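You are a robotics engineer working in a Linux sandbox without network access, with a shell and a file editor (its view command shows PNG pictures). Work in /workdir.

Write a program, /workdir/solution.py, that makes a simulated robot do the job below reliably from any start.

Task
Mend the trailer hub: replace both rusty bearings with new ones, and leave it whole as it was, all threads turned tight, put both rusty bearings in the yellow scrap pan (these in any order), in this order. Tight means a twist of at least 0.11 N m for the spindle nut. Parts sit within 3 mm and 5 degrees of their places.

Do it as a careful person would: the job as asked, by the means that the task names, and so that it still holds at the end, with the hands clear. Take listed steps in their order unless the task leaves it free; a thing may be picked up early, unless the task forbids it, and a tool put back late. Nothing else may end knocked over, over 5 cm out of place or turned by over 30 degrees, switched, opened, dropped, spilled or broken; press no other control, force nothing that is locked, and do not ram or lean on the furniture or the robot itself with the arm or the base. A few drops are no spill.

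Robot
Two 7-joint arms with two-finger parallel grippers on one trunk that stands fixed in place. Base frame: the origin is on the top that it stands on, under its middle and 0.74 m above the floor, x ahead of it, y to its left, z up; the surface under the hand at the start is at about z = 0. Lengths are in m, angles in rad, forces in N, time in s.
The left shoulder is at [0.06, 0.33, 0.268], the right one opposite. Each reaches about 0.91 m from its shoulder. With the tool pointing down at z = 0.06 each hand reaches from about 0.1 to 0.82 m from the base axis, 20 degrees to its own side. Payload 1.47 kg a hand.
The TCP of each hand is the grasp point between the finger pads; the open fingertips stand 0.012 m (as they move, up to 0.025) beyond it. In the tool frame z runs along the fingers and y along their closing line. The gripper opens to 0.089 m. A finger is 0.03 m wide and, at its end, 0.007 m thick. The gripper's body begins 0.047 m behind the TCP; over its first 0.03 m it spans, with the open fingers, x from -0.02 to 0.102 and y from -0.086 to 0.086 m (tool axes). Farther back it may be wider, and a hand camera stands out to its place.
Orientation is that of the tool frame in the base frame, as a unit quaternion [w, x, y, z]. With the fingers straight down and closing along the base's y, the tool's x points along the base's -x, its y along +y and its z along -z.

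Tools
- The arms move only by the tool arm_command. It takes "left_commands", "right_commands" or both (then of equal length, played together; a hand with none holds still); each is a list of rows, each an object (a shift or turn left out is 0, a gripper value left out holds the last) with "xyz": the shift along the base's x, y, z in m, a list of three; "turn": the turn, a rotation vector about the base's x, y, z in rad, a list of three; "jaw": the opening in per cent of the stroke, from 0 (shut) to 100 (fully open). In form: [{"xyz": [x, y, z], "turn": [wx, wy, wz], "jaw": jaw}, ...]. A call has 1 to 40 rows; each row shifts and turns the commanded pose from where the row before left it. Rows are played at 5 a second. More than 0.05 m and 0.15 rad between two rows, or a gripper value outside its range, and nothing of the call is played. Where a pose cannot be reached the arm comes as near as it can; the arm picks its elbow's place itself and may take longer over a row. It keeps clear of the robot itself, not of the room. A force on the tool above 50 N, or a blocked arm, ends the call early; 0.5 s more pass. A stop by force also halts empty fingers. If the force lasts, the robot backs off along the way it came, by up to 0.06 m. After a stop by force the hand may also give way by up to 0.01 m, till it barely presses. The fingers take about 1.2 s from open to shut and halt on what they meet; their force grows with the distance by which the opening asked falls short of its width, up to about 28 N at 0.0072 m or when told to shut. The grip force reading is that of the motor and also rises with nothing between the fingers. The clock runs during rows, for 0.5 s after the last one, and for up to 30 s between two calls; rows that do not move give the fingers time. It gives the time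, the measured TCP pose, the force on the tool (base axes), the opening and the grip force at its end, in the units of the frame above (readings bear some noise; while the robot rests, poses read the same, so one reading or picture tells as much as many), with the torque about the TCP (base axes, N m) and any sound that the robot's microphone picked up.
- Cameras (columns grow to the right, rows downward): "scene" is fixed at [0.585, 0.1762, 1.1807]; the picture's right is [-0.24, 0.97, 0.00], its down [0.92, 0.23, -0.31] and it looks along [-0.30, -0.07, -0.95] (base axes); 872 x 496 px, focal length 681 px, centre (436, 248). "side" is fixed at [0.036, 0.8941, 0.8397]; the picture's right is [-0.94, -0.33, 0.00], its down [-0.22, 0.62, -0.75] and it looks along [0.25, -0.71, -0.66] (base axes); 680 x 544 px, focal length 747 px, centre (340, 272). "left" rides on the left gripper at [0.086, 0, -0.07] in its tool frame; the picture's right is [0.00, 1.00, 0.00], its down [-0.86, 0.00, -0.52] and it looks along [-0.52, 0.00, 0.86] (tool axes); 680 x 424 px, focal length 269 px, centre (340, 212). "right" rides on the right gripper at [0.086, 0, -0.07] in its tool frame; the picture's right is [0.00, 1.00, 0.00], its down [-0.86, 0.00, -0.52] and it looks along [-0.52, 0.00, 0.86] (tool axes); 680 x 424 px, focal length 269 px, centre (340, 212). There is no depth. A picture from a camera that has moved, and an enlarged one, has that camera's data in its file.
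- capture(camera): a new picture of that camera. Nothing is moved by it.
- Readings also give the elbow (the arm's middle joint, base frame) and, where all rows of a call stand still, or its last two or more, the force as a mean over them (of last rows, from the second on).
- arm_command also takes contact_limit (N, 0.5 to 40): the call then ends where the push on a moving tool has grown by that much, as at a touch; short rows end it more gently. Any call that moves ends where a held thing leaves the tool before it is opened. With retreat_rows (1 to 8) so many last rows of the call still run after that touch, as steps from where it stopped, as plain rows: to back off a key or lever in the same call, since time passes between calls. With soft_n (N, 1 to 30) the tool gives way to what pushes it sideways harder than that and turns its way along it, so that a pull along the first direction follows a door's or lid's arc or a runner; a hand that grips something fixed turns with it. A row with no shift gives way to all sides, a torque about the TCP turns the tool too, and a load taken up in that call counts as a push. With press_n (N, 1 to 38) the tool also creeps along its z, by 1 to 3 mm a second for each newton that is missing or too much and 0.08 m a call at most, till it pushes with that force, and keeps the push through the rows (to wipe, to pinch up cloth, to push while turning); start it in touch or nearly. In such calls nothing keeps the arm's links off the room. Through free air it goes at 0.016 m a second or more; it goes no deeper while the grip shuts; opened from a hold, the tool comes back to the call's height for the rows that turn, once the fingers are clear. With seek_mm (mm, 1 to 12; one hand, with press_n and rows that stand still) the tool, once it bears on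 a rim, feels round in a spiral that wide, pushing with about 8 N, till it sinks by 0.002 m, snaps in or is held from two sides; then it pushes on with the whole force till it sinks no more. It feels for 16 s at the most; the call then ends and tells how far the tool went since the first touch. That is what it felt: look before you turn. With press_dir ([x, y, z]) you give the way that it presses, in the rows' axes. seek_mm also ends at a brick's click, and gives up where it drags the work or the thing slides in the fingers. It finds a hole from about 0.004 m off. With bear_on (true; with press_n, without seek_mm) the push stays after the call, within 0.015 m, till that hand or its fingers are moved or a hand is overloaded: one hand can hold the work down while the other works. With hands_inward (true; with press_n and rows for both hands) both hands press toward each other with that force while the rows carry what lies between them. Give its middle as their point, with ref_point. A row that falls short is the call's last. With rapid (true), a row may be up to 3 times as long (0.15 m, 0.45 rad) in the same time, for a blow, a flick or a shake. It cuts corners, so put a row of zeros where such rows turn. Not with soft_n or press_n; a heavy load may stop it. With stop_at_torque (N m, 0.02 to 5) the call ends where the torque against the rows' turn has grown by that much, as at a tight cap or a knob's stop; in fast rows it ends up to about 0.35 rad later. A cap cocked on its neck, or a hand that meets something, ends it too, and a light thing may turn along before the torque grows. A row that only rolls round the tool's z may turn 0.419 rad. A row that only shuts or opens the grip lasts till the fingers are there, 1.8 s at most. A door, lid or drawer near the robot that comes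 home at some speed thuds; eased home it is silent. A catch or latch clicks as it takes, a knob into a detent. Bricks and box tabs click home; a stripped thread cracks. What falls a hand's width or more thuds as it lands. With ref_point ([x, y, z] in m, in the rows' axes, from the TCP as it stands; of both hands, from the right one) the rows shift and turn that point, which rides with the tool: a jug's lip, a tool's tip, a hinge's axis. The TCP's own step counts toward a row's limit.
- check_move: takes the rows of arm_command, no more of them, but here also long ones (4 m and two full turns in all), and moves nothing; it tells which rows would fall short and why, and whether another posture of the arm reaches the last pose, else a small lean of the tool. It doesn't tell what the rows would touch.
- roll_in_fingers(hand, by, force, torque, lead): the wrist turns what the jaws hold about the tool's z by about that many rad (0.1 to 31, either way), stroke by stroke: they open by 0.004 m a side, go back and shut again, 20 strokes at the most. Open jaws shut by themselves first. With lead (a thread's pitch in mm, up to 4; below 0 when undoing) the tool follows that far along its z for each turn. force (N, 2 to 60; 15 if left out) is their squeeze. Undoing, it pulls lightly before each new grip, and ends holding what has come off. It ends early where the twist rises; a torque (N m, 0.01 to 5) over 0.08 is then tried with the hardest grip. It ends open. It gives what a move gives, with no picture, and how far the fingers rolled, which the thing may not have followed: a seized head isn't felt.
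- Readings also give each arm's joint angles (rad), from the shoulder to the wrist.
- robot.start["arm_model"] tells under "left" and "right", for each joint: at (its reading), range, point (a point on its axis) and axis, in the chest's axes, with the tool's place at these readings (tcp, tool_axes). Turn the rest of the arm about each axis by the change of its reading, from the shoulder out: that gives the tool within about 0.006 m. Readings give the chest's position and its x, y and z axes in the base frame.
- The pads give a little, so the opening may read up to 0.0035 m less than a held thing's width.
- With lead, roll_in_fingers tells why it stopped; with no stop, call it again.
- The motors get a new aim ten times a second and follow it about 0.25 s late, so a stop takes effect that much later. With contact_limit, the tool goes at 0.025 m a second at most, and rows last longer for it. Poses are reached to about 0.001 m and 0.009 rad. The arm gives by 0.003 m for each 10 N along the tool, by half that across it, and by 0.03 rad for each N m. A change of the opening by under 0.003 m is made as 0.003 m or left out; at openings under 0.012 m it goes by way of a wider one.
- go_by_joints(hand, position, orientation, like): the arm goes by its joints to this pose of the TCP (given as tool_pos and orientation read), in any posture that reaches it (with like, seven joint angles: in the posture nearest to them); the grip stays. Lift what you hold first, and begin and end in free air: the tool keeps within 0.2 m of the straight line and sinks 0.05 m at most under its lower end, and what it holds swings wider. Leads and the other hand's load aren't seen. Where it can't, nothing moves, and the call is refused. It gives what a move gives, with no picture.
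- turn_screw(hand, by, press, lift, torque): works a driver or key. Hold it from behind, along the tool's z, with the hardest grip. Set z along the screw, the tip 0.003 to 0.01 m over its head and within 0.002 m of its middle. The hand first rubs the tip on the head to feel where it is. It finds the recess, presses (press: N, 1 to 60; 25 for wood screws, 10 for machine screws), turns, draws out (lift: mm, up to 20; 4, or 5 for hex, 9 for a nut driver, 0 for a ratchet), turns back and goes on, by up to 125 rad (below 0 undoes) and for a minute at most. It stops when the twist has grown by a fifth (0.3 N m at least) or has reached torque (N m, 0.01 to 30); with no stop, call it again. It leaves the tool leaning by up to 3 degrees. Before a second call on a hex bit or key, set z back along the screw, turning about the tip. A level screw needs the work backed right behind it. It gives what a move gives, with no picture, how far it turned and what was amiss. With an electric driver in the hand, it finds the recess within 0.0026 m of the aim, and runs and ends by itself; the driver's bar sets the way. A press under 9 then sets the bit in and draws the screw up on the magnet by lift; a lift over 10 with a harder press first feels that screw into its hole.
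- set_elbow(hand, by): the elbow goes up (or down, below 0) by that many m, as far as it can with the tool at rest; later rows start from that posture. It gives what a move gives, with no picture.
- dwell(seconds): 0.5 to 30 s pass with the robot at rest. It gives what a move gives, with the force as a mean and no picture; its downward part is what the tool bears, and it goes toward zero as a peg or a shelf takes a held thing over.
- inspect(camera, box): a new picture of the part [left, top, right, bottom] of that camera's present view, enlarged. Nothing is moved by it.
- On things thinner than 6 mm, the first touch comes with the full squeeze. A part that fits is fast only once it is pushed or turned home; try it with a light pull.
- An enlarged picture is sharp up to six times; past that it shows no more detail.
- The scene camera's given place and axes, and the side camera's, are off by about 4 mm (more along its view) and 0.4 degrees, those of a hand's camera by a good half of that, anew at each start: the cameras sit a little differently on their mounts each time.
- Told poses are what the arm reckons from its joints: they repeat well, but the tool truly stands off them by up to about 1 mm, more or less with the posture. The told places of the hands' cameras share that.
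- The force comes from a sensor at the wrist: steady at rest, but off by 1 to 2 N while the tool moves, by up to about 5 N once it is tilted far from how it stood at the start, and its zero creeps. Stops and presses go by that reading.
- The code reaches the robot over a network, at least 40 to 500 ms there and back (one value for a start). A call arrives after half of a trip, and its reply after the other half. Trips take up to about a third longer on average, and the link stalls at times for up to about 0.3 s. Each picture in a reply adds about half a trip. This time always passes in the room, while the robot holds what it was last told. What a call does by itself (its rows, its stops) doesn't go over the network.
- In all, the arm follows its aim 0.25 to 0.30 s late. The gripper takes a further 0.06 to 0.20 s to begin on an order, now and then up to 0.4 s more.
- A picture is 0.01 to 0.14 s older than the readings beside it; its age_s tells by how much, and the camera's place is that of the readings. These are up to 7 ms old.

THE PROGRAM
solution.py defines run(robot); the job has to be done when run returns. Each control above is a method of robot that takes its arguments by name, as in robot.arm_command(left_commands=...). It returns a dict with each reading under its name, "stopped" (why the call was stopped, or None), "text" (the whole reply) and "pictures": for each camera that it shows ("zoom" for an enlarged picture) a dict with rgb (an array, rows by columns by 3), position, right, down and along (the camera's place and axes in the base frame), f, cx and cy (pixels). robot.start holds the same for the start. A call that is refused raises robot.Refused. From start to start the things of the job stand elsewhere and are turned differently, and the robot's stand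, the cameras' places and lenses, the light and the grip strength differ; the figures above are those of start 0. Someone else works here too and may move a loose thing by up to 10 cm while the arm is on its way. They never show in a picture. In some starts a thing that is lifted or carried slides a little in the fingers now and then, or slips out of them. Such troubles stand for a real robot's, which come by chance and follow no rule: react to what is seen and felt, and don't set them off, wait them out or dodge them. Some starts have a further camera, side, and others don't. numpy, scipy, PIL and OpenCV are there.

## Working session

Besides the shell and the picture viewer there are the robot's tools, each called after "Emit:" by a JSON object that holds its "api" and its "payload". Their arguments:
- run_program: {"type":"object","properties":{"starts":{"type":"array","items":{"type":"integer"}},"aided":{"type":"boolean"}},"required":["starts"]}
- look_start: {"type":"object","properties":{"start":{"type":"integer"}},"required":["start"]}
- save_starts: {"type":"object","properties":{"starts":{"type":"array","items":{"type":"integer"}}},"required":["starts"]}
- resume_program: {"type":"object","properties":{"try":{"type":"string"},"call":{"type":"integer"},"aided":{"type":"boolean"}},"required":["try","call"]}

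Start 0 reads:
time: 0.0
left_tool_pos: [0.3921, 0.5347, 0.3637]
left_orientation: [0.0, 0.0, 1.0, 0.0]
left_wrist_force: [0.1, 0.0, 0.0]
left_torque: [0.01, 0.02, 0.0]
left_grip_width: 0.0888
left_grasp_force: 0.1
left_joint angles: [-0.595, -0.291, 0.035, 1.951, 0.01, 1.482, 2.58]
left_elbow: [0.0329, 0.309, 0.5638]
right_tool_pos: [0.3917, 0.0022, 0.3957]
right_orientation: [0.0, 0.004, 1.0, -0.001]
right_wrist_force: [-0.1, 0.1, 0.0]
right_torque: [-0.01, -0.01, 0.0]
right_grip_width: 0.0888
right_grasp_force: 0.0
right_joint angles: [0.719, 0.0, 0.068, 1.559, -0.002, 1.585, -2.346]
right_elbow: [0.0971, -0.2929, 0.5612]
chest position: [-0.0001, -0.0, 0.268]
chest axes: [[1.0, 0.0, 0.0], [0.0, 1.0, 0.0], [0.0, 0.0, 1.0]]
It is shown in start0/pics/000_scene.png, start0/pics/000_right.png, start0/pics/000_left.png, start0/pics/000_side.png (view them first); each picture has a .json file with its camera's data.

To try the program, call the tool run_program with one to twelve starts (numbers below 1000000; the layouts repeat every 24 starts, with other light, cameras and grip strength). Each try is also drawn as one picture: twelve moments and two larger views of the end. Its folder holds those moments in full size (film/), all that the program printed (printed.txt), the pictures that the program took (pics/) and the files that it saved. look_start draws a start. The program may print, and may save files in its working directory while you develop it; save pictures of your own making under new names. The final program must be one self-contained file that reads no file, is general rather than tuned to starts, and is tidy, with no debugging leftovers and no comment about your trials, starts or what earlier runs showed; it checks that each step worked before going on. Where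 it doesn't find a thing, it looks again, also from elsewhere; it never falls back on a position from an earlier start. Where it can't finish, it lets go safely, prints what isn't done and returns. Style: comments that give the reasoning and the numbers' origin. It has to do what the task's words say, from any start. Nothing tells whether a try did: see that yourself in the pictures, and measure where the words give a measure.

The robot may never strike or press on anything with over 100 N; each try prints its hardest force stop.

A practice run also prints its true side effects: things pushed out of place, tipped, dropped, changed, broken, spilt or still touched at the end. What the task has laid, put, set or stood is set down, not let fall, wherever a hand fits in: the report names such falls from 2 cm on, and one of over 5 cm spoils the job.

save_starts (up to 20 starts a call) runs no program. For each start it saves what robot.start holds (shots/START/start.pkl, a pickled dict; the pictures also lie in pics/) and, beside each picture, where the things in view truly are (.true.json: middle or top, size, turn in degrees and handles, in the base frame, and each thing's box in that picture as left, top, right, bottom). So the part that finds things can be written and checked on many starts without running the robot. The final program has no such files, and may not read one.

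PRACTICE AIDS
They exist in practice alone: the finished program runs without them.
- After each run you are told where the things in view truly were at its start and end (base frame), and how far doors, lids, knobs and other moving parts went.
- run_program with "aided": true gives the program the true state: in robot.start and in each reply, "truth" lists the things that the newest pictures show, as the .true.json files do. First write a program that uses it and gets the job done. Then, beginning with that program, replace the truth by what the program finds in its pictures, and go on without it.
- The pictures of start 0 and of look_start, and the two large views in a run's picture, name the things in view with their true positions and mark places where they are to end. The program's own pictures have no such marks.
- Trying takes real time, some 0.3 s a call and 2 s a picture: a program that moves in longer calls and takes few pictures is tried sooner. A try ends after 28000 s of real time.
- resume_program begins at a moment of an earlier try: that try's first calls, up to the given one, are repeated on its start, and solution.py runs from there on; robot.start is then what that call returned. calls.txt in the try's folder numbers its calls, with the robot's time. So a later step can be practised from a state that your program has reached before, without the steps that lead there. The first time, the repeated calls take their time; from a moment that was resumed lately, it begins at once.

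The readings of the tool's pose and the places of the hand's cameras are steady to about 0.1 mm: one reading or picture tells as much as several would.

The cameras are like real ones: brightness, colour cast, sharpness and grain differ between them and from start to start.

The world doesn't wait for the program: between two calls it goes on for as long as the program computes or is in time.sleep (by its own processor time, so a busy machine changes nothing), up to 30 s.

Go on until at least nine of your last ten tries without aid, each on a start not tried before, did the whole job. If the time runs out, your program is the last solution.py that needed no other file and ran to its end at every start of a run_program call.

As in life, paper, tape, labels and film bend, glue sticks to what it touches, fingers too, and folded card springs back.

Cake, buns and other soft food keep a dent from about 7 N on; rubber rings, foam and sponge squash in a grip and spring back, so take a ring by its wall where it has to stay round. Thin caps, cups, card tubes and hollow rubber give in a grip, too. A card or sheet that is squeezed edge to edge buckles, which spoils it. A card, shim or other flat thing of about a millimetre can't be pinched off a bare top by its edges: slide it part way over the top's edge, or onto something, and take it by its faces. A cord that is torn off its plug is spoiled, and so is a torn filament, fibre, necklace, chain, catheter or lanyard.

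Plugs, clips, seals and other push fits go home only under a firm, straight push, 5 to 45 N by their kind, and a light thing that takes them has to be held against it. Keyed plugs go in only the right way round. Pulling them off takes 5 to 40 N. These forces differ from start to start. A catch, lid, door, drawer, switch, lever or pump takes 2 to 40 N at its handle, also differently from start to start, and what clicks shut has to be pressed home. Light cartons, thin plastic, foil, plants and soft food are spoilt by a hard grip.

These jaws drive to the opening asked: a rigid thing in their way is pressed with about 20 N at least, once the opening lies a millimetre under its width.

```bash
cd /workdir; ls -laR . | head -60; cat start0/pics/*.json; nproc; free -g; python3 -c "import cv2, scipy, numpy; print(cv2.__version__, scipy.__version__, numpy.__version__)"
```

```text
.:
total 16
drwxr-xr-x  4 agent agent 4096 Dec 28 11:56 .
drwxr-xr-x 22 root  root  4096 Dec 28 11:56 ..
drwxr-xr-x  2 agent agent 4096 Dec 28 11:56 pics
drwxr-xr-x  3 agent agent 4096 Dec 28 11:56 start0

./pics:
total 8
drwxr-xr-x 2 agent agent 4096 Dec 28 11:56 .
drwxr-xr-x 4 agent agent 4096 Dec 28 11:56 ..

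./start0:
total 12
drwxr-xr-x 3 agent agent 4096 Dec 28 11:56 .
drwxr-xr-x 4 agent agent 4096 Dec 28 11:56 ..
drwxr-xr-x 2 agent agent 4096 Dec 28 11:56 pics

./start0/pics:
total 1872
drwxr-xr-x 2 agent agent   4096 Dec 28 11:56 .
drwxr-xr-x 3 agent agent   4096 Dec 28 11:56 ..
-rw-r--r-- 1 agent agent    191 Jan  1  1970 000_left.json
-rw-r--r-- 1 agent agent 353223 Jan  1  1970 000_left.png
-rw-r--r-- 1 agent agent    195 Jan  1  1970 000_right.json
-rw-r--r-- 1 agent agent 441952 Jan  1  1970 000_right.png
-rw-r--r-- 1 agent agent    197 Jan  1  1970 000_scene.json
-rw-r--r-- 1 agent agent 510065 Jan  1  1970 000_scene.png
-rw-r--r-- 1 agent agent    198 Jan  1  1970 000_side.json
-rw-r--r-- 1 agent agent 579992 Jan  1  1970 000_side.png
{"position": [0.306, 0.5335, 0.4328], "right": [-0.0, 1.0, 0.0003], "down": [0.8561, -0.0002, 0.5167], "along": [0.5167, 0.0004, -0.8561], "f": 269.4, "cx": 340.0, "cy": 212.0, "age_s": 0.05}{"position": [0.3069, 0.0036, 0.467], "right": [0.0093, 1.0, -0.0018], "down": [0.8562, -0.007, 0.5165], "along": [0.5165, -0.0064, -0.8562], "f": 269.4, "cx": 340.0, "cy": 212.0, "age_s": 0.032}{"position": [0.585, 0.1762, 1.1807], "right": [-0.2394, 0.9709, 0.0], "down": [0.9229, 0.2276, -0.3106], "along": [-0.3015, -0.0744, -0.9506], "f": 681.4, "cx": 436.0, "cy": 248.0, "age_s": 0.041}{"position": [0.036, 0.8941, 0.8397], "right": [-0.9434, -0.3318, 0.0], "down": [-0.2195, 0.6242, -0.7498], "along": [0.2488, -0.7073, -0.6617], "f": 747.3, "cx": 340.0, "cy": 272.0, "age_s": 0.049}2
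               total        used        free      shared  buff/cache   available
Mem:               3           0           3           0           0           3
Swap:              0           0           0
4.12.0 1.16.1 2.3.5
```

View /workdir/start0/pics/000_scene.png

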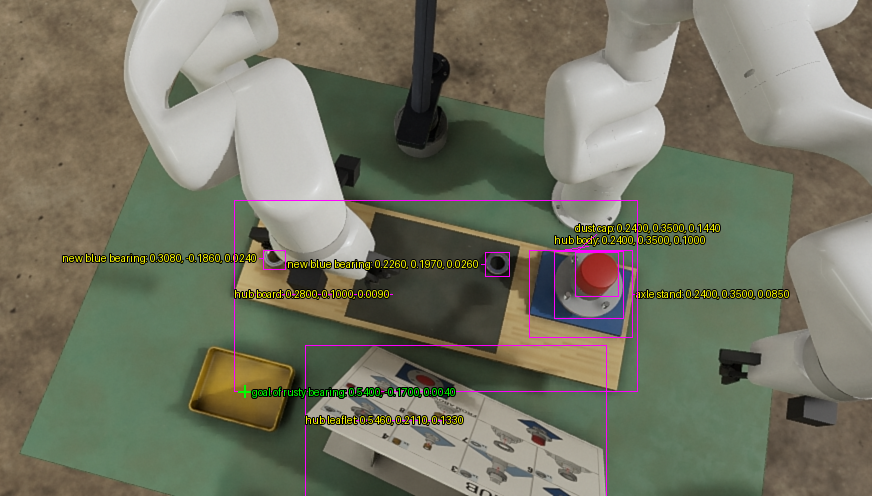

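View /workdir/start0/pics/000_right.png

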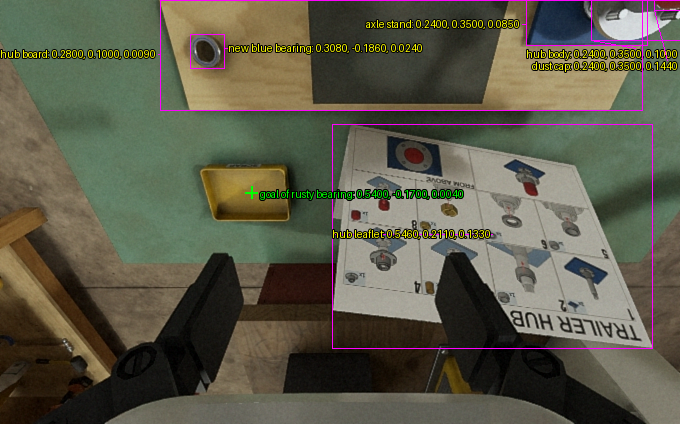

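View /workdir/start0/pics/000_left.png

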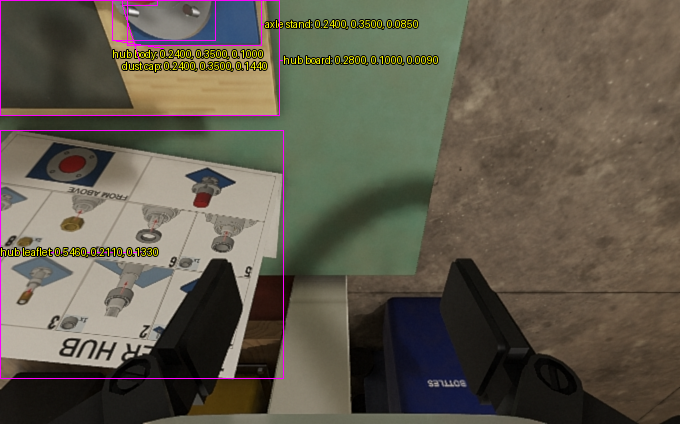

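View /workdir/start0/pics/000_side.png

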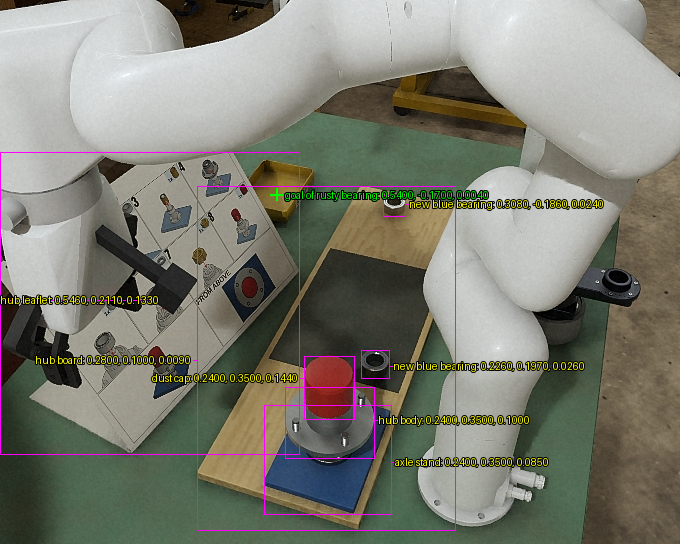

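Emit:
{"api": "save_starts", "payload": {"starts": [0,1,2,3,4,5,6,7,8,9,10,11,12,13,14,15,16,17,18,19]}}

```text
shots/0: start.pkl, pics/000_scene.true.json, pics/000_right.true.json, pics/000_left.true.json, pics/000_side.true.json
shots/1: start.pkl, pics/000_scene.true.json, pics/000_right.true.json, pics/000_left.true.json, pics/000_side.true.json
shots/2: start.pkl, pics/000_scene.true.json, pics/000_right.true.json, pics/000_left.true.json, pics/000_side.true.json
shots/3: start.pkl, pics/000_scene.true.json, pics/000_right.true.json, pics/000_left.true.json, pics/000_side.true.json
shots/4: start.pkl, pics/000_scene.true.json, pics/000_right.true.json, pics/000_left.true.json, pics/000_side.true.json
shots/5: start.pkl, pics/000_scene.true.json, pics/000_right.true.json, pics/000_left.true.json, pics/000_side.true.json
shots/6: start.pkl, pics/000_scene.true.json, pics/000_right.true.json, pics/000_left.true.json, pics/000_side.true.json
shots/7: start.pkl, pics/000_scene.true.json, pics/000_right.true.json, pics/000_left.true.json, pics/000_side.true.json
shots/8: start.pkl, pics/000_scene.true.json, pics/000_right.true.json, pics/000_left.true.json, pics/000_side.true.json
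shots/9: start.pkl, pics/000_scene.true.json, pics/000_right.true.json, pics/000_left.true.json, pics/000_side.true.json
shots/10: start.pkl, pics/000_scene.true.json, pics/000_right.true.json, pics/000_left.true.json, pics/000_side.true.json
shots/11: start.pkl, pics/000_scene.true.json, pics/000_right.true.json, pics/000_left.true.json, pics/000_side.true.json
shots/12: start.pkl, pics/000_scene.true.json, pics/000_right.true.json, pics/000_left.true.json, pics/000_side.true.json
shots/13: start.pkl, pics/000_scene.true.json, pics/000_right.true.json, pics/000_left.true.json, pics/000_side.true.json
shots/14: start.pkl, pics/000_scene.true.json, pics/000_right.true.json, pics/000_left.true.json, pics/000_side.true.json
shots/15: start.pkl, pics/000_scene.true.json, pics/000_right.true.json, pics/000_left.true.json, pics/000_side.true.json
shots/16: start.pkl, pics/000_scene.true.json, pics/000_right.true.json, pics/000_left.true.json, pics/000_side.true.json
shots/17: start.pkl, pics/000_scene.true.json, pics/000_right.true.json, pics/000_left.true.json, pics/000_side.true.json
shots/18: start.pkl, pics/000_scene.true.json, pics/000_right.true.json, pics/000_left.true.json, pics/000_side.true.json
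shots/19: start.pkl, pics/000_scene.true.json, pics/000_right.true.json, pics/000_left.true.json, pics/000_side.true.json
```

Emit:
{"api": "save_starts", "payload": {"starts": [20,21,22,23]}}

```text
shots/20: start.pkl, pics/000_scene.true.json, pics/000_right.true.json, pics/000_left.true.json, pics/000_side.true.json
shots/21: start.pkl, pics/000_scene.true.json, pics/000_right.true.json, pics/000_left.true.json, pics/000_side.true.json
shots/22: start.pkl, pics/000_scene.true.json, pics/000_right.true.json, pics/000_left.true.json, pics/000_side.true.json
shots/23: start.pkl, pics/000_scene.true.json, pics/000_right.true.json, pics/000_left.true.json, pics/000_side.true.json
```

```bash
cd /workdir; ls shots/0/pics shots/1/pics; cat shots/0/pics/000_scene.true.json; echo; python3 -c "
import pickle
d=pickle.load(open('shots/0/start.pkl','rb'))
for k,v in d.items():
    if k=='pictures':
        for kk,vv in v.items(): print(kk, {a:(b if a!='rgb' else b.shape) for a,b in vv.items()})
    else: print(k, repr(v))
"
```

```text
shots/0/pics:
000_left.json
000_left.png
000_left.true.json
000_right.json
000_right.png
000_right.true.json
000_scene.json
000_scene.png
000_scene.true.json
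000_side.json
000_side.png
000_side.true.json

shots/1/pics:
000_left.json
000_left.png
000_left.true.json
000_right.json
000_right.png
000_right.true.json
000_scene.json
000_scene.png
000_scene.true.json
000_side.json
000_side.png
000_side.true.json
{"time_s": 0.0, "things": [{"name": "new blue bearing", "centre": [0.226, 0.197, 0.026], "size": [0.041, 0.041, 0.018], "yaw": -138.0, "tilt": 0, "foot_top_z": [0.017, 0.035], "box": [485, 252, 509, 276]}, {"name": "new blue bearing", "centre": [0.308, -0.186, 0.024], "size": [0.041, 0.041, 0.018], "yaw": 92.0, "tilt": 0, "foot_top_z": [0.015, 0.033], "box": [263, 250, 285, 269]}, {"name": "hub body", "centre": [0.24, 0.35, 0.1], "size": [0.112, 0.112, 0.054], "yaw": -90.0, "tilt": 0, "foot_top_z": [0.073, 0.127], "box": [554, 251, 623, 318]}, {"name": "dust cap", "centre": [0.24, 0.35, 0.144], "size": [0.059, 0.059, 0.05], "yaw": -90.0, "tilt": 0, "foot_top_z": [0.119, 0.169], "box": [575, 252, 618, 296]}, {"name": "yellow scrap pan inside", "top": [0.54, -0.17, 0.004], "size": [0.14, 0.1], "yaw": -90.0}, {"name": "hub leaflet", "centre": [0.546, 0.211, 0.133], "size": [0.42, 0.193, 0.265], "yaw": -100.0, "tilt": 0, "foot_top_z": [0.0, 0.265], "box": [305, 345, 606, 496]}, {"name": "axle stand", "centre": [0.24, 0.35, 0.085], "size": [0.16, 0.12, 0.14], "yaw": -90.0, "tilt": 0, "foot_top_z": [0.015, 0.155], "box": [529, 250, 632, 337]}, {"name": "hub board", "centre": [0.28, 0.1, 0.009], "size": [0.68, 0.22, 0.017], "yaw": -90.0, "tilt": 0, "foot_top_z": [0.0, 0.017], "box": [234, 200, 637, 391]}]}
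stopped None
text 'time: 0.0\nleft_tool_pos: [0.3921, 0.5347, 0.3637]\nleft_orientation: [0.0, 0.0, 1.0, 0.0]\nleft_wrist_force: [0.1, 0.0, 0.0]\nleft_torque: [0.01, 0.02, 0.0]\nleft_grip_width: 0.0888\nleft_grasp_force: 0.1\nleft_joint angles: [-0.595, -0.291, 0.035, 1.951, 0.01, 1.482, 2.58]\nleft_elbow: [0.0329, 0.309, 0.5638]\nright_tool_pos: [0.3917, 0.0022, 0.3957]\nright_orientation: [0.0, 0.004, 1.0, -0.001]\nright_wrist_force: [-0.1, 0.1, 0.0]\nright_torque: [-0.01, -0.01, 0.0]\nright_grip_width: 0.0888\nright_grasp_force: 0.0\nright_joint angles: [0.719, 0.0, 0.068, 1.559, -0.002, 1.585, -2.346]\nright_elbow: [0.0971, -0.2929, 0.5612]\nchest position: [-0.0001, -0.0, 0.268]\nchest axes: [[1.0, 0.0, 0.0], [0.0, 1.0, 0.0], [0.0, 0.0, 1.0]]'
time 0.0
left_tool_pos [0.3921, 0.5347, 0.3637]
left_orientation [0.0, 0.0, 1.0, 0.0]
left_wrist_force [0.1, 0.0, 0.0]
left_torque [0.01, 0.02, 0.0]
left_grip_width 0.0888
left_grasp_force 0.1
left_joint angles [-0.595, -0.291, 0.035, 1.951, 0.01, 1.482, 2.58]
left_elbow [0.0329, 0.309, 0.5638]
right_tool_pos [0.3917, 0.0022, 0.3957]
right_orientation [0.0, 0.004, 1.0, -0.001]
right_wrist_force [-0.1, 0.1, 0.0]
right_torque [-0.01, -0.01, 0.0]
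right_grip_width 0.0888
right_grasp_force 0.0
right_joint angles [0.719, 0.0, 0.068, 1.559, -0.002, 1.585, -2.346]
right_elbow [0.0971, -0.2929, 0.5612]
chest position [-0.0001, -0.0, 0.268]
chest axes [[1.0, 0.0, 0.0], [0.0, 1.0, 0.0], [0.0, 0.0, 1.0]]
scene {'position': array([0.585 , 0.1762, 1.1807]), 'right': array([-0.2394,  0.9709,  0.    ]), 'down': array([ 0.9229,  0.2276, -0.3106]), 'along': array([-0.3015, -0.0744, -0.9506]), 'f': 681.4, 'cx': 436.0, 'cy': 248.0, 'age_s': 0.041, 'rgb': (496, 872, 3)}
right {'position': array([0.3069, 0.0036, 0.467 ]), 'right': array([ 0.0093,  1.    , -0.0018]), 'down': array([ 0.8562, -0.007 ,  0.5165]), 'along': array([ 0.5165, -0.0064, -0.8562]), 'f': 269.4, 'cx': 340.0, 'cy': 212.0, 'age_s': 0.032, 'rgb': (424, 680, 3)}
left {'position': array([0.306 , 0.5335, 0.4328]), 'right': array([-0.e+00,  1.e+00,  3.e-04]), 'down': array([ 8.561e-01, -2.000e-04,  5.167e-01]), 'along': array([ 5.167e-01,  4.000e-04, -8.561e-01]), 'f': 269.4, 'cx': 340.0, 'cy': 212.0, 'age_s': 0.05, 'rgb': (424, 680, 3)}
side {'position': array([0.036 , 0.8941, 0.8397]), 'right': array([-0.9434, -0.3318,  0.    ]), 'down': array([-0.2195,  0.6242, -0.7498]), 'along': array([ 0.2488, -0.7073, -0.6617]), 'f': 747.3, 'cx': 340.0, 'cy': 272.0, 'age_s': 0.049, 'rgb': (544, 680, 3)}
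arm_model {'left': {'at': [-0.59481, -0.29182, 0.03526, 1.95128, 0.0103, 1.48213, 2.57977], 'range': [[-3.05433, 3.05433], [-2.02458, 2.05949], [-3.05433, 3.05433], [-0.05236, 3.15905], [-3.05433, 3.05433], [-1.65806, 3.10669], [-3.05433, 3.05433]], 'point': [[0.06, 0.33, 0.0], [0.06, 0.33, 0.0], [-0.0098, 0.2828, 0.2807], [0.0329, 0.3094, 0.2957], [0.3278, 0.4941, 0.3425], [0.3278, 0.4941, 0.3425], [0.3921, 0.5346, 0.2455]], 'axis': [[0.0, 0.0, -1.0], [-0.5603, 0.8283, 0.0], [0.2382, 0.1612, -0.9577], [-0.532, 0.8467, 0.0101], [-0.8429, -0.5306, 0.0888], [-0.5328, 0.8463, -0.0001], [0.0002, 0.0003, 1.0]], 'slides': [False, False, False, False, False, False, False], 'tcp': [0.3921, 0.5346, 0.0957], 'tool_axes': [[-1.0, 0.0, 0.0002], [0.0, 1.0, -0.0003], [-0.0002, -0.0003, -1.0]]}, 'right': {'at': [0.71855, -0.0007, 0.06842, 1.5591, -0.0014, 1.58528, -2.34572], 'range': [[-3.05433, 3.05433], [-2.02458, 2.05949], [-3.05433, 3.05433], [-0.05236, 3.15905], [-3.05433, 3.05433], [-1.65806, 3.10669], [-3.05433, 3.05433]], 'point': [[0.06, -0.33, 0.0], [0.06, -0.33, 0.0], [0.0599, -0.3301, 0.293], [0.0969, -0.2929, 0.2931], [0.3381, -0.0511, 0.3748], [0.3381, -0.0511, 0.3748], [0.3917, 0.0025, 0.2776]], 'axis': [[0.0, 0.0, 1.0], [-0.6582, 0.7528, 0.0], [-0.0005, -0.0004, 1.0], [-0.7082, 0.706, 0.0], [0.706, 0.7081, 0.0123], [-0.7082, 0.7061, -0.0014], [-0.0006, -0.0025, -1.0]], 'slides': [False, False, False, False, False, False, False], 'tcp': [0.3916, 0.0021, 0.1278], 'tool_axes': [[-1.0, 0.009, 0.0006], [0.009, 1.0, -0.0025], [-0.0006, -0.0025, -1.0]]}}
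```

```bash
cd /workdir; python3 -c "
import json,glob,pickle
for s in range(24):
    d=pickle.load(open(f'shots/{s}/start.pkl','rb'))
    print(s, list(d['pictures']), d['left_tool_pos'], d['right_tool_pos'], d['chest position'], d['pictures']['scene']['position'])
    seen={}
    for f in sorted(glob.glob(f'shots/{s}/pics/*.true.json')):
        t=json.load(open(f))
        if s==0 and 'scene' in f: print(type(t))
        items=t if isinstance(t,list) else t.get('things',t)
        for it in items:
            key=(it['name'],tuple(it.get('middle',it.get('top',[]))))
            seen[key]=it
    for k,it in seen.items():
        print('    ',{a:b for a,b in it.items() if a!='box'})
" | head -80
```

```text
0 ['scene', 'right', 'left', 'side'] [0.3921, 0.5347, 0.3637] [0.3917, 0.0022, 0.3957] [-0.0001, -0.0, 0.268] [0.585  0.1762 1.1807]
<class 'dict'>
     {'name': 'new blue bearing', 'centre': [0.308, -0.186, 0.024], 'size': [0.041, 0.041, 0.018], 'yaw': 92.0, 'tilt': 0, 'foot_top_z': [0.015, 0.033]}
     {'name': 'hub body', 'centre': [0.24, 0.35, 0.1], 'size': [0.112, 0.112, 0.054], 'yaw': -90.0, 'tilt': 0, 'foot_top_z': [0.073, 0.127]}
     {'name': 'dust cap', 'centre': [0.24, 0.35, 0.144], 'size': [0.059, 0.059, 0.05], 'yaw': -90.0, 'tilt': 0, 'foot_top_z': [0.119, 0.169]}
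     {'name': 'yellow scrap pan inside', 'top': [0.54, -0.17, 0.004], 'size': [0.14, 0.1], 'yaw': -90.0}
     {'name': 'hub leaflet', 'centre': [0.546, 0.211, 0.133], 'size': [0.42, 0.193, 0.265], 'yaw': -100.0, 'tilt': 0, 'foot_top_z': [0.0, 0.265]}
     {'name': 'axle stand', 'centre': [0.24, 0.35, 0.085], 'size': [0.16, 0.12, 0.14], 'yaw': -90.0, 'tilt': 0, 'foot_top_z': [0.015, 0.155]}
     {'name': 'hub board', 'centre': [0.28, 0.1, 0.009], 'size': [0.68, 0.22, 0.017], 'yaw': -90.0, 'tilt': 0, 'foot_top_z': [0.0, 0.017]}
1 ['scene', 'right', 'left', 'side'] [0.3434, 0.1884, 0.3661] [0.3747, -0.1123, 0.4306] [0.0001, 0.0001, 0.2681] [ 0.2584 -0.168   1.1834]
     {'name': 'new blue bearing', 'centre': [0.246, -0.062, 0.026], 'size': [0.041, 0.041, 0.018], 'yaw': 108.0, 'tilt': 0, 'foot_top_z': [0.017, 0.035]}
     {'name': 'hub body', 'centre': [0.24, 0.25, 0.1], 'size': [0.112, 0.112, 0.054], 'yaw': -90.0, 'tilt': 0, 'foot_top_z': [0.073, 0.127]}
     {'name': 'dust cap', 'centre': [0.24, 0.25, 0.144], 'size': [0.059, 0.059, 0.05], 'yaw': -90.0, 'tilt': 0, 'foot_top_z': [0.119, 0.169]}
     {'name': 'yellow scrap pan inside', 'top': [0.54, -0.27, 0.004], 'size': [0.14, 0.1], 'yaw': -90.0}
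     {'name': 'hub leaflet', 'centre': [0.532, 0.238, 0.133], 'size': [0.42, 0.193, 0.265], 'yaw': -82.0, 'tilt': 0, 'foot_top_z': [0.0, 0.265]}
     {'name': 'axle stand', 'centre': [0.24, 0.25, 0.085], 'size': [0.16, 0.12, 0.14], 'yaw': -90.0, 'tilt': 0, 'foot_top_z': [0.015, 0.155]}
     {'name': 'hub board', 'centre': [0.28, 0.0, 0.009], 'size': [0.68, 0.22, 0.017], 'yaw': -90.0, 'tilt': 0, 'foot_top_z': [0.0, 0.017]}
2 ['scene', 'right', 'left', 'side'] [0.3363, 0.2005, 0.3528] [0.3844, -0.0735, 0.3875] [0.0001, -0.0001, 0.2679] [ 0.1622 -0.1311  1.5322]
     {'name': 'new blue bearing', 'centre': [0.208, -0.092, 0.026], 'size': [0.041, 0.041, 0.018], 'yaw': 151.0, 'tilt': 0, 'foot_top_z': [0.017, 0.035]}
     {'name': 'hub body', 'centre': [0.24, 0.25, 0.1], 'size': [0.112, 0.112, 0.054], 'yaw': -90.0, 'tilt': 0, 'foot_top_z': [0.073, 0.127]}
     {'name': 'dust cap', 'centre': [0.24, 0.25, 0.144], 'size': [0.059, 0.059, 0.05], 'yaw': -90.0, 'tilt': 0, 'foot_top_z': [0.119, 0.169]}
     {'name': 'yellow scrap pan inside', 'top': [0.54, -0.27, 0.004], 'size': [0.14, 0.1], 'yaw': -90.0}
     {'name': 'axle stand', 'centre': [0.24, 0.25, 0.085], 'size': [0.16, 0.12, 0.14], 'yaw': -90.0, 'tilt': 0, 'foot_top_z': [0.015, 0.155]}
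     {'name': 'hub leaflet', 'centre': [0.544, 0.214, 0.133], 'size': [0.42, 0.193, 0.265], 'yaw': -85.0, 'tilt': 0, 'foot_top_z': [0.0, 0.265]}
     {'name': 'hub board', 'centre': [0.28, 0.0, 0.009], 'size': [0.68, 0.22, 0.017], 'yaw': -90.0, 'tilt': 0, 'foot_top_z': [0.0, 0.017]}
3 ['scene', 'right', 'left', 'side'] [0.3463, 0.3888, 0.3493] [0.4628, -0.0005, 0.3665] [-0.0001, 0.0, 0.2682] [0.6575 0.1058 1.0924]
     {'name': 'new blue bearing', 'centre': [0.236, 0.12, 0.026], 'size': [0.041, 0.041, 0.018], 'yaw': 89.0, 'tilt': 0, 'foot_top_z': [0.017, 0.035]}
     {'name': 'hub body', 'centre': [0.24, 0.35, 0.1], 'size': [0.112, 0.112, 0.054], 'yaw': -90.0, 'tilt': 0, 'foot_top_z': [0.073, 0.127]}
     {'name': 'dust cap', 'centre': [0.24, 0.35, 0.144], 'size': [0.059, 0.059, 0.05], 'yaw': -90.0, 'tilt': 0, 'foot_top_z': [0.119, 0.169]}
     {'name': 'yellow scrap pan inside', 'top': [0.54, -0.17, 0.004], 'size': [0.14, 0.1], 'yaw': -90.0}
     {'name': 'axle stand', 'centre': [0.24, 0.35, 0.085], 'size': [0.16, 0.12, 0.14], 'yaw': -90.0, 'tilt': 0, 'foot_top_z': [0.015, 0.155]}
     {'name': 'hub leaflet', 'centre': [0.519, 0.245, 0.133], 'size': [0.42, 0.193, 0.265], 'yaw': -93.0, 'tilt': 0, 'foot_top_z': [0.0, 0.265]}
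     {'name': 'yellow scrap pan', 'centre': [0.54, -0.17, 0.014], 'size': [0.15, 0.11, 0.028], 'yaw': -90.0, 'tilt': 0, 'foot_top_z': [0.0, 0.028]}
     {'name': 'hub board', 'centre': [0.28, 0.1, 0.009], 'size': [0.68, 0.22, 0.017], 'yaw': -90.0, 'tilt': 0, 'foot_top_z': [0.0, 0.017]}
4 ['scene', 'right', 'left', 'side'] [0.3603, 0.2901, 0.3489] [0.3827, -0.086, 0.4482] [-0.0001, 0.0003, 0.2681] [-0.0449  0.0224  1.1186]
     {'name': 'new blue bearing', 'centre': [0.16, -0.278, 0.018], 'size': [0.041, 0.041, 0.018], 'yaw': 17.0, 'tilt': 36, 'foot_top_z': [-0.004, 0.04]}
     {'name': 'hub body', 'centre': [0.24, 0.25, 0.1], 'size': [0.112, 0.112, 0.054], 'yaw': -90.0, 'tilt': 0, 'foot_top_z': [0.073, 0.127]}
     {'name': 'dust cap', 'centre': [0.24, 0.25, 0.144], 'size': [0.059, 0.059, 0.05], 'yaw': -90.0, 'tilt': 0, 'foot_top_z': [0.119, 0.169]}
     {'name': 'yellow scrap pan inside', 'top': [0.54, -0.27, 0.004], 'size': [0.14, 0.1], 'yaw': -90.0}
     {'name': 'axle stand', 'centre': [0.24, 0.25, 0.085], 'size': [0.16, 0.12, 0.14], 'yaw': -90.0, 'tilt': 0, 'foot_top_z': [0.015, 0.155]}
     {'name': 'hub leaflet', 'centre': [0.514, 0.078, 0.133], 'size': [0.42, 0.193, 0.265], 'yaw': -88.0, 'tilt': 0, 'foot_top_z': [0.0, 0.265]}
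5 ['scene', 'right', 'left', 'side'] [0.3238, 0.2203, 0.4319] [0.3838, -0.0747, 0.3839] [0.0001, 0.0, 0.2681] [-0.1008  0.1125  1.134 ]
     {'name': 'new blue bearing', 'centre': [0.259, -0.083, 0.026], 'size': [0.041, 0.041, 0.018], 'yaw': 110.0, 'tilt': 0, 'foot_top_z': [0.017, 0.035]}
     {'name': 'hub body', 'centre': [0.24, 0.25, 0.1], 'size': [0.112, 0.112, 0.054], 'yaw': -90.0, 'tilt': 0, 'foot_top_z': [0.073, 0.127]}
     {'name': 'dust cap', 'centre': [0.24, 0.25, 0.144], 'size': [0.059, 0.059, 0.05], 'yaw': -90.0, 'tilt': 0, 'foot_top_z': [0.119, 0.169]}
     {'name': 'yellow scrap pan inside', 'top': [0.54, -0.27, 0.004], 'size': [0.14, 0.1], 'yaw': -90.0}
     {'name': 'hub board', 'centre': [0.28, 0.0, 0.009], 'size': [0.68, 0.22, 0.017], 'yaw': -90.0, 'tilt': 0, 'foot_top_z': [0.0, 0.017]}
     {'name': 'axle stand', 'centre': [0.24, 0.25, 0.085], 'size': [0.16, 0.12, 0.14], 'yaw': -90.0, 'tilt': 0, 'foot_top_z': [0.015, 0.155]}
     {'name': 'hub leaflet', 'centre': [0.548, 0.173, 0.133], 'size': [0.42, 0.193, 0.265], 'yaw': -103.0, 'tilt': 0, 'foot_top_z': [0.0, 0.265]}
6 ['scene', 'right', 'left', 'side'] [0.3449, 0.1856, 0.4318] [0.3685, -0.1331, 0.4277] [0.0, 0.0001, 0.2681] [ 0.4651 -0.1598  1.5359]
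     {'name': 'new blue bearing', 'centre': [0.316, -0.216, 0.024], 'size': [0.041, 0.041, 0.018], 'yaw': -128.0, 'tilt': 0, 'foot_top_z': [0.015, 0.033]}
     {'name': 'hub body', 'centre': [0.24, 0.25, 0.1], 'size': [0.112, 0.112, 0.054], 'yaw': -90.0, 'tilt': 0, 'foot_top_z': [0.073, 0.127]}
     {'name': 'dust cap', 'centre': [0.24, 0.25, 0.144], 'size': [0.059, 0.059, 0.05], 'yaw': -90.0, 'tilt': 0, 'foot_top_z': [0.119, 0.169]}
     {'name': 'yellow scrap pan inside', 'top': [0.54, -0.27, 0.004], 'size': [0.14, 0.1], 'yaw': -90.0}
     {'name': 'hub leaflet', 'centre': [0.551, 0.205, 0.133], 'size': [0.42, 0.193, 0.265], 'yaw': -97.0, 'tilt': 0, 'foot_top_z': [0.0, 0.265]}
     {'name': 'axle stand', 'centre': [0.24, 0.25, 0.085], 'size': [0.16, 0.12, 0.14], 'yaw': -90.0, 'tilt': 0, 'foot_top_z': [0.015, 0.155]}
     {'name': 'hub board', 'centre': [0.28, 0.0, 0.009], 'size': [0.68, 0.22, 0.017], 'yaw': -90.0, 'tilt': 0, 'foot_top_z': [0.0, 0.017]}
7 ['scene', 'right', 'left', 'side'] [0.3074, 0.2427, 0.4499] [0.5208, -0.0867, 0.3661] [0.0002, 0.0, 0.2679] [-0.0261  0.0854  1.128 ]
     {'name': 'new blue bearing', 'centre': [0.202, -0.168, 0.024], 'size': [0.041, 0.041, 0.018], 'yaw': 27.0, 'tilt': 0, 'foot_top_z': [0.015, 0.033]}
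     {'name': 'hub body', 'centre': [0.24, 0.25, 0.1], 'size': [0.112, 0.112, 0.054], 'yaw': -90.0, 'tilt': 0, 'foot_top_z': [0.073, 0.127]}
     {'name': 'dust cap', 'centre': [0.24, 0.25, 0.144], 'size': [0.059, 0.059, 0.05], 'yaw': -90.0, 'tilt': 0, 'foot_top_z': [0.119, 0.169]}
     {'name': 'yellow scrap pan inside', 'top': [0.54, -0.27, 0.004], 'size': [0.14, 0.1], 'yaw': -90.0}
     {'name': 'hub leaflet', 'centre': [0.517, 0.186, 0.133], 'size': [0.42, 0.193, 0.265], 'yaw': -86.0, 'tilt': 0, 'foot_top_z': [0.0, 0.265]}
     {'name': 'yellow scrap pan', 'centre': [0.54, -0.27, 0.014], 'size': [0.15, 0.11, 0.028], 'yaw': -90.0, 'tilt': 0, 'foot_top_z': [0.0, 0.028]}
     {'name': 'charger switch', 'centre': [0.88, 0.102, 0.387], 'handles': [[0.88, 0.093, 0.383]], 'moves': 'turns', 'axis': [-1.0, 0.0, 0.0], 'pivot': [0.88, 0.118, 0.395], 'now': -0.0, 'shut_open': [0.0, 50.0]}
     {'name': 'axle stand', 'centre': [0.24, 0.25, 0.085], 'size': [0.16, 0.12, 0.14], 'yaw': -90.0, 'tilt': 0, 'foot_top_z': [0.015, 0.155]}
     {'name': 'hub board', 'centre': [0.28, 0.0, 0.009], 'size': [0.68, 0.22, 0.017], 'yaw': -90.0, 'tilt': 0, 'foot_top_z': [0.0, 0.017]}
8 ['scene', 'right', 'left', 'side'] [0.3097, 0.2394, 0.437] [0.4624, -0.0164, 0.3875] [0.0, -0.0002, 0.268] [ 0.4385 -0.1246  1.1718]
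     {'name': 'new blue bearing', 'centre': [0.331, -0.243, 0.024], 'size': [0.041, 0.041, 0.018], 'yaw': 123.0, 'tilt': 0, 'foot_top_z': [0.015, 0.033]}
     {'name': 'hub body', 'centre': [0.24, 0.25, 0.1], 'size': [0.112, 0.112, 0.054], 'yaw': -90.0, 'tilt': 0, 'foot_top_z': [0.073, 0.127]}
     {'name': 'dust cap', 'centre': [0.24, 0.25, 0.144], 'size': [0.059, 0.059, 0.05], 'yaw': -90.0, 'tilt': 0, 'foot_top_z': [0.119, 0.169]}
     {'name': 'yellow scrap pan inside', 'top': [0.54, -0.27, 0.004], 'size': [0.14, 0.1], 'yaw': -90.0}
     {'name': 'hub leaflet', 'centre': [0.539, 0.103, 0.133], 'size': [0.42, 0.193, 0.265], 'yaw': -91.0, 'tilt': 0, 'foot_top_z': [0.0, 0.265]}
     {'name': 'axle stand', 'centre': [0.24, 0.25, 0.085], 'size': [0.16, 0.12, 0.14], 'yaw': -90.0, 'tilt': 0, 'foot_top_z': [0.015, 0.155]}
     {'name': 'hub board', 'centre': [0.28, 0.0, 0.009], 'size': [0.68, 0.22, 0.017], 'yaw': -90.0, 'tilt': 0, 'foot_top_z': [0.0, 0.017]}
     {'name': 'charger switch', 'centre': [0.88, 0.102, 0.387], 'handles': [[0.88, 0.093, 0.383]], 'moves': 'turns', 'axis': [-1.0, 0.0, 0.0], 'pivot': [0.88, 0.118, 0.395], 'now': -0.0, 'shut_open': [0.0, 50.0]}
9 ['scene', 'right', 'left', 'side'] [0.3633, 0.3733, 0.3931] [0.3905, 0.0291, 0.3811] [0.0001, 0.0001, 0.268] [ 0.3431 -0.1665  1.5363]
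     {'name': 'new blue bearing', 'centre': [0.223, -0.068, 0.026], 'size': [0.041, 0.041, 0.018], 'yaw': 66.0, 'tilt': 0, 'foot_top_z': [0.017, 0.035]}
     {'name': 'hub body', 'centre': [0.24, 0.3, 0.1], 'size': [0.112, 0.112, 0.054], 'yaw': -90.0, 'tilt': 0, 'foot_top_z': [0.073, 0.127]}
     {'name': 'dust cap', 'centre': [0.24, 0.3, 0.144], 'size': [0.059, 0.059, 0.05], 'yaw': -90.0, 'tilt': 0, 'foot_top_z': [0.119, 0.169]}Traceback (most recent call last):
  File "<string>", line 15, in <module>
    print('    ',{a:b for a,b in it.items() if a!='box'})
    ~~~~~^^^^^^^^^^^^^^^^^^^^^^^^^^^^^^^^^^^^^^^^^^^^^^^^
BrokenPipeError: [Errno 32] Broken pipe
```

```bash
cd /workdir; python3 -c "
import json,glob,pickle
for s in range(24):
    d=pickle.load(open(f'shots/{s}/start.pkl','rb'))
    seen={}
    for f in sorted(glob.glob(f'shots/{s}/pics/*.true.json')):
        t=json.load(open(f))
        for it in t['things']:
            key=(it['name'],tuple(it.get('centre',it.get('top',[]))))
            seen[key]=it
    out=[]
    for k,it in sorted(seen.items()):
        if k[0] in ('dust cap','hub body','yellow scrap pan'): continue
        out.append(f\"{k[0].split()[-1] if 'pan' not in k[0] else 'pan'}{list(k[1][:3 if 'bearing' in k[0] else 2])}/{it.get('yaw') if 'bearing' not in k[0] else 't'+str(it.get('tilt'))}\")
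    print(s, 'side' in d['pictures'], ' '.join(out))
"
python3 -c "
from PIL import Image
ims=[Image.open(f'/workdir/shots/{s}/pics/000_scene.png').convert('RGB') for s in range(24)]
print([i.size for i in ims])
for k in range(2):
    W=Image.new('RGB',(3*654,4*372))
    for j,i in enumerate(ims[k*12:k*12+12]):
        W.paste(i.resize((654,372)),((j%3)*654,(j//3)*372))
    W.save(f'/workdir/pics/m_scene{k}.png')
"
```

```text
0 True stand[0.24, 0.35]/-90.0 board[0.28, 0.1]/-90.0 leaflet[0.546, 0.211]/-100.0 bearing[0.226, 0.197, 0.026]/t0 bearing[0.308, -0.186, 0.024]/t0 pan[0.54, -0.17]/-90.0
1 True stand[0.24, 0.25]/-90.0 board[0.28, 0.0]/-90.0 leaflet[0.532, 0.238]/-82.0 bearing[0.246, -0.062, 0.026]/t0 bearing[0.254, -0.175, 0.024]/t0 pan[0.54, -0.27]/-90.0
2 True stand[0.24, 0.25]/-90.0 board[0.28, 0.0]/-90.0 leaflet[0.544, 0.214]/-85.0 bearing[0.208, -0.092, 0.026]/t0 bearing[0.328, -0.108, 0.026]/t0 pan[0.54, -0.27]/-90.0
3 True stand[0.24, 0.35]/-90.0 board[0.28, 0.1]/-90.0 leaflet[0.519, 0.245]/-93.0 bearing[0.236, 0.12, 0.026]/t0 bearing[0.301, -0.25, 0.019]/t38 pan[0.54, -0.17]/-90.0
4 True stand[0.24, 0.25]/-90.0 leaflet[0.514, 0.078]/-88.0 bearing[0.16, -0.278, 0.018]/t36 bearing[0.324, -0.109, 0.026]/t0 pan[0.54, -0.27]/-90.0
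5 True stand[0.24, 0.25]/-90.0 board[0.28, 0.0]/-90.0 leaflet[0.548, 0.173]/-103.0 bearing[0.162, -0.064, 0.02]/t46 bearing[0.259, -0.083, 0.026]/t0 pan[0.54, -0.27]/-90.0
6 True stand[0.24, 0.25]/-90.0 board[0.28, 0.0]/-90.0 leaflet[0.551, 0.205]/-97.0 bearing[0.187, -0.325, 0.024]/t0 bearing[0.316, -0.216, 0.024]/t0 pan[0.54, -0.27]/-90.0
7 True stand[0.24, 0.25]/-90.0 switch[0.88, 0.102]/None board[0.28, 0.0]/-90.0 leaflet[0.517, 0.186]/-86.0 bearing[0.202, -0.168, 0.024]/t0 bearing[0.336, -0.123, 0.026]/t0 pan[0.54, -0.27]/-90.0
8 True stand[0.24, 0.25]/-90.0 switch[0.88, 0.102]/None board[0.28, 0.0]/-90.0 leaflet[0.539, 0.103]/-91.0 bearing[0.201, -0.05, 0.026]/t0 bearing[0.331, -0.243, 0.024]/t0 pan[0.54, -0.27]/-90.0
9 True stand[0.24, 0.3]/-90.0 board[0.28, 0.05]/-90.0 leaflet[0.514, 0.261]/-89.0 bearing[0.207, 0.043, 0.026]/t0 bearing[0.223, -0.068, 0.026]/t0 pan[0.54, -0.22]/-90.0
10 True stand[0.24, 0.25]/-90.0 board[0.28, 0.0]/-90.0 leaflet[0.513, 0.175]/-90.0 bearing[0.305, -0.317, 0.024]/t0 bearing[0.333, -0.143, 0.026]/t5 pan[0.54, -0.27]/-90.0
11 True stand[0.24, 0.25]/-90.0 board[0.28, 0.0]/-90.0 leaflet[0.559, 0.22]/-97.0 bearing[0.16, -0.234, 0.019]/t36 bearing[0.254, -0.128, 0.026]/t0 pan[0.54, -0.27]/-90.0
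12 True stand[0.24, 0.25]/-90.0 board[0.28, 0.0]/-90.0 leaflet[0.517, 0.112]/-89.0 bearing[0.218, 0.105, 0.026]/t0 bearing[0.293, -0.225, 0.024]/t0 pan[0.54, -0.27]/-90.0
13 True stand[0.24, 0.25]/-90.0 board[0.28, 0.0]/-90.0 leaflet[0.573, 0.256]/-89.0 bearing[0.218, -0.335, 0.024]/t0 bearing[0.239, -0.261, 0.024]/t0 pan[0.54, -0.27]/-90.0
14 True stand[0.24, 0.25]/-90.0 board[0.28, 0.0]/-90.0 leaflet[0.528, 0.26]/-82.0 bearing[0.207, -0.091, 0.026]/t0 bearing[0.311, -0.164, 0.024]/t0 pan[0.54, -0.27]/-90.0
15 True stand[0.24, 0.25]/-90.0 board[0.28, 0.0]/-90.0 leaflet[0.511, 0.21]/-91.0 bearing[0.159, -0.259, 0.018]/t35 bearing[0.197, 0.039, 0.026]/t0 pan[0.54, -0.27]/-90.0
16 True stand[0.24, 0.25]/-90.0 board[0.28, 0.0]/-90.0 leaflet[0.559, 0.217]/-95.0 bearing[0.199, 0.071, 0.026]/t0 bearing[0.293, -0.223, 0.024]/t0 pan[0.54, -0.27]/-90.0
17 True stand[0.24, 0.25]/-90.0 leaflet[0.529, 0.22]/-94.0 bearing[0.235, -0.098, 0.026]/t0 bearing[0.258, -0.318, 0.024]/t0 pan[0.54, -0.27]/-90.0
18 True stand[0.24, 0.35]/-90.0 board[0.28, 0.1]/-90.0 leaflet[0.518, 0.306]/-90.0 bearing[0.161, 0.005, 0.02]/t40 bearing[0.254, -0.168, 0.024]/t0 pan[0.54, -0.17]/-90.0
19 True stand[0.24, 0.25]/-90.0 leaflet[0.53, 0.199]/-86.0 bearing[0.236, -0.102, 0.026]/t0 bearing[0.335, -0.266, 0.024]/t0 pan[0.54, -0.27]/-90.0
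20 True stand[0.24, 0.25]/-90.0 board[0.28, 0.0]/-90.0 leaflet[0.543, 0.14]/-81.0 bearing[0.159, -0.005, 0.018]/t36 bearing[0.302, -0.259, 0.024]/t0 pan[0.54, -0.27]/-90.0
21 True stand[0.24, 0.25]/-90.0 board[0.28, 0.0]/-90.0 leaflet[0.543, 0.193]/-79.0 bearing[0.191, -0.085, 0.026]/t0 bearing[0.281, -0.267, 0.024]/t0 pan[0.54, -0.27]/-90.0
22 True stand[0.24, 0.25]/-90.0 board[0.28, 0.0]/-90.0 leaflet[0.547, 0.179]/-96.0 bearing[0.158, -0.157, 0.018]/t32 bearing[0.295, -0.268, 0.024]/t0 pan[0.54, -0.27]/-90.0
23 True stand[0.24, 0.25]/-90.0 leaflet[0.561, 0.175]/-81.0 bearing[0.205, -0.223, 0.024]/t0 bearing[0.236, -0.004, 0.026]/t0 pan[0.54, -0.27]/-90.0
[(872, 496), (872, 496), (872, 496), (872, 496), (872, 496), (872, 496), (872, 496), (872, 496), (872, 496), (872, 496), (872, 496), (872, 496), (872, 496), (872, 496), (872, 496), (872, 496), (872, 496), (872, 496), (872, 496), (872, 496), (872, 496), (872, 496), (872, 496), (872, 496)]
```

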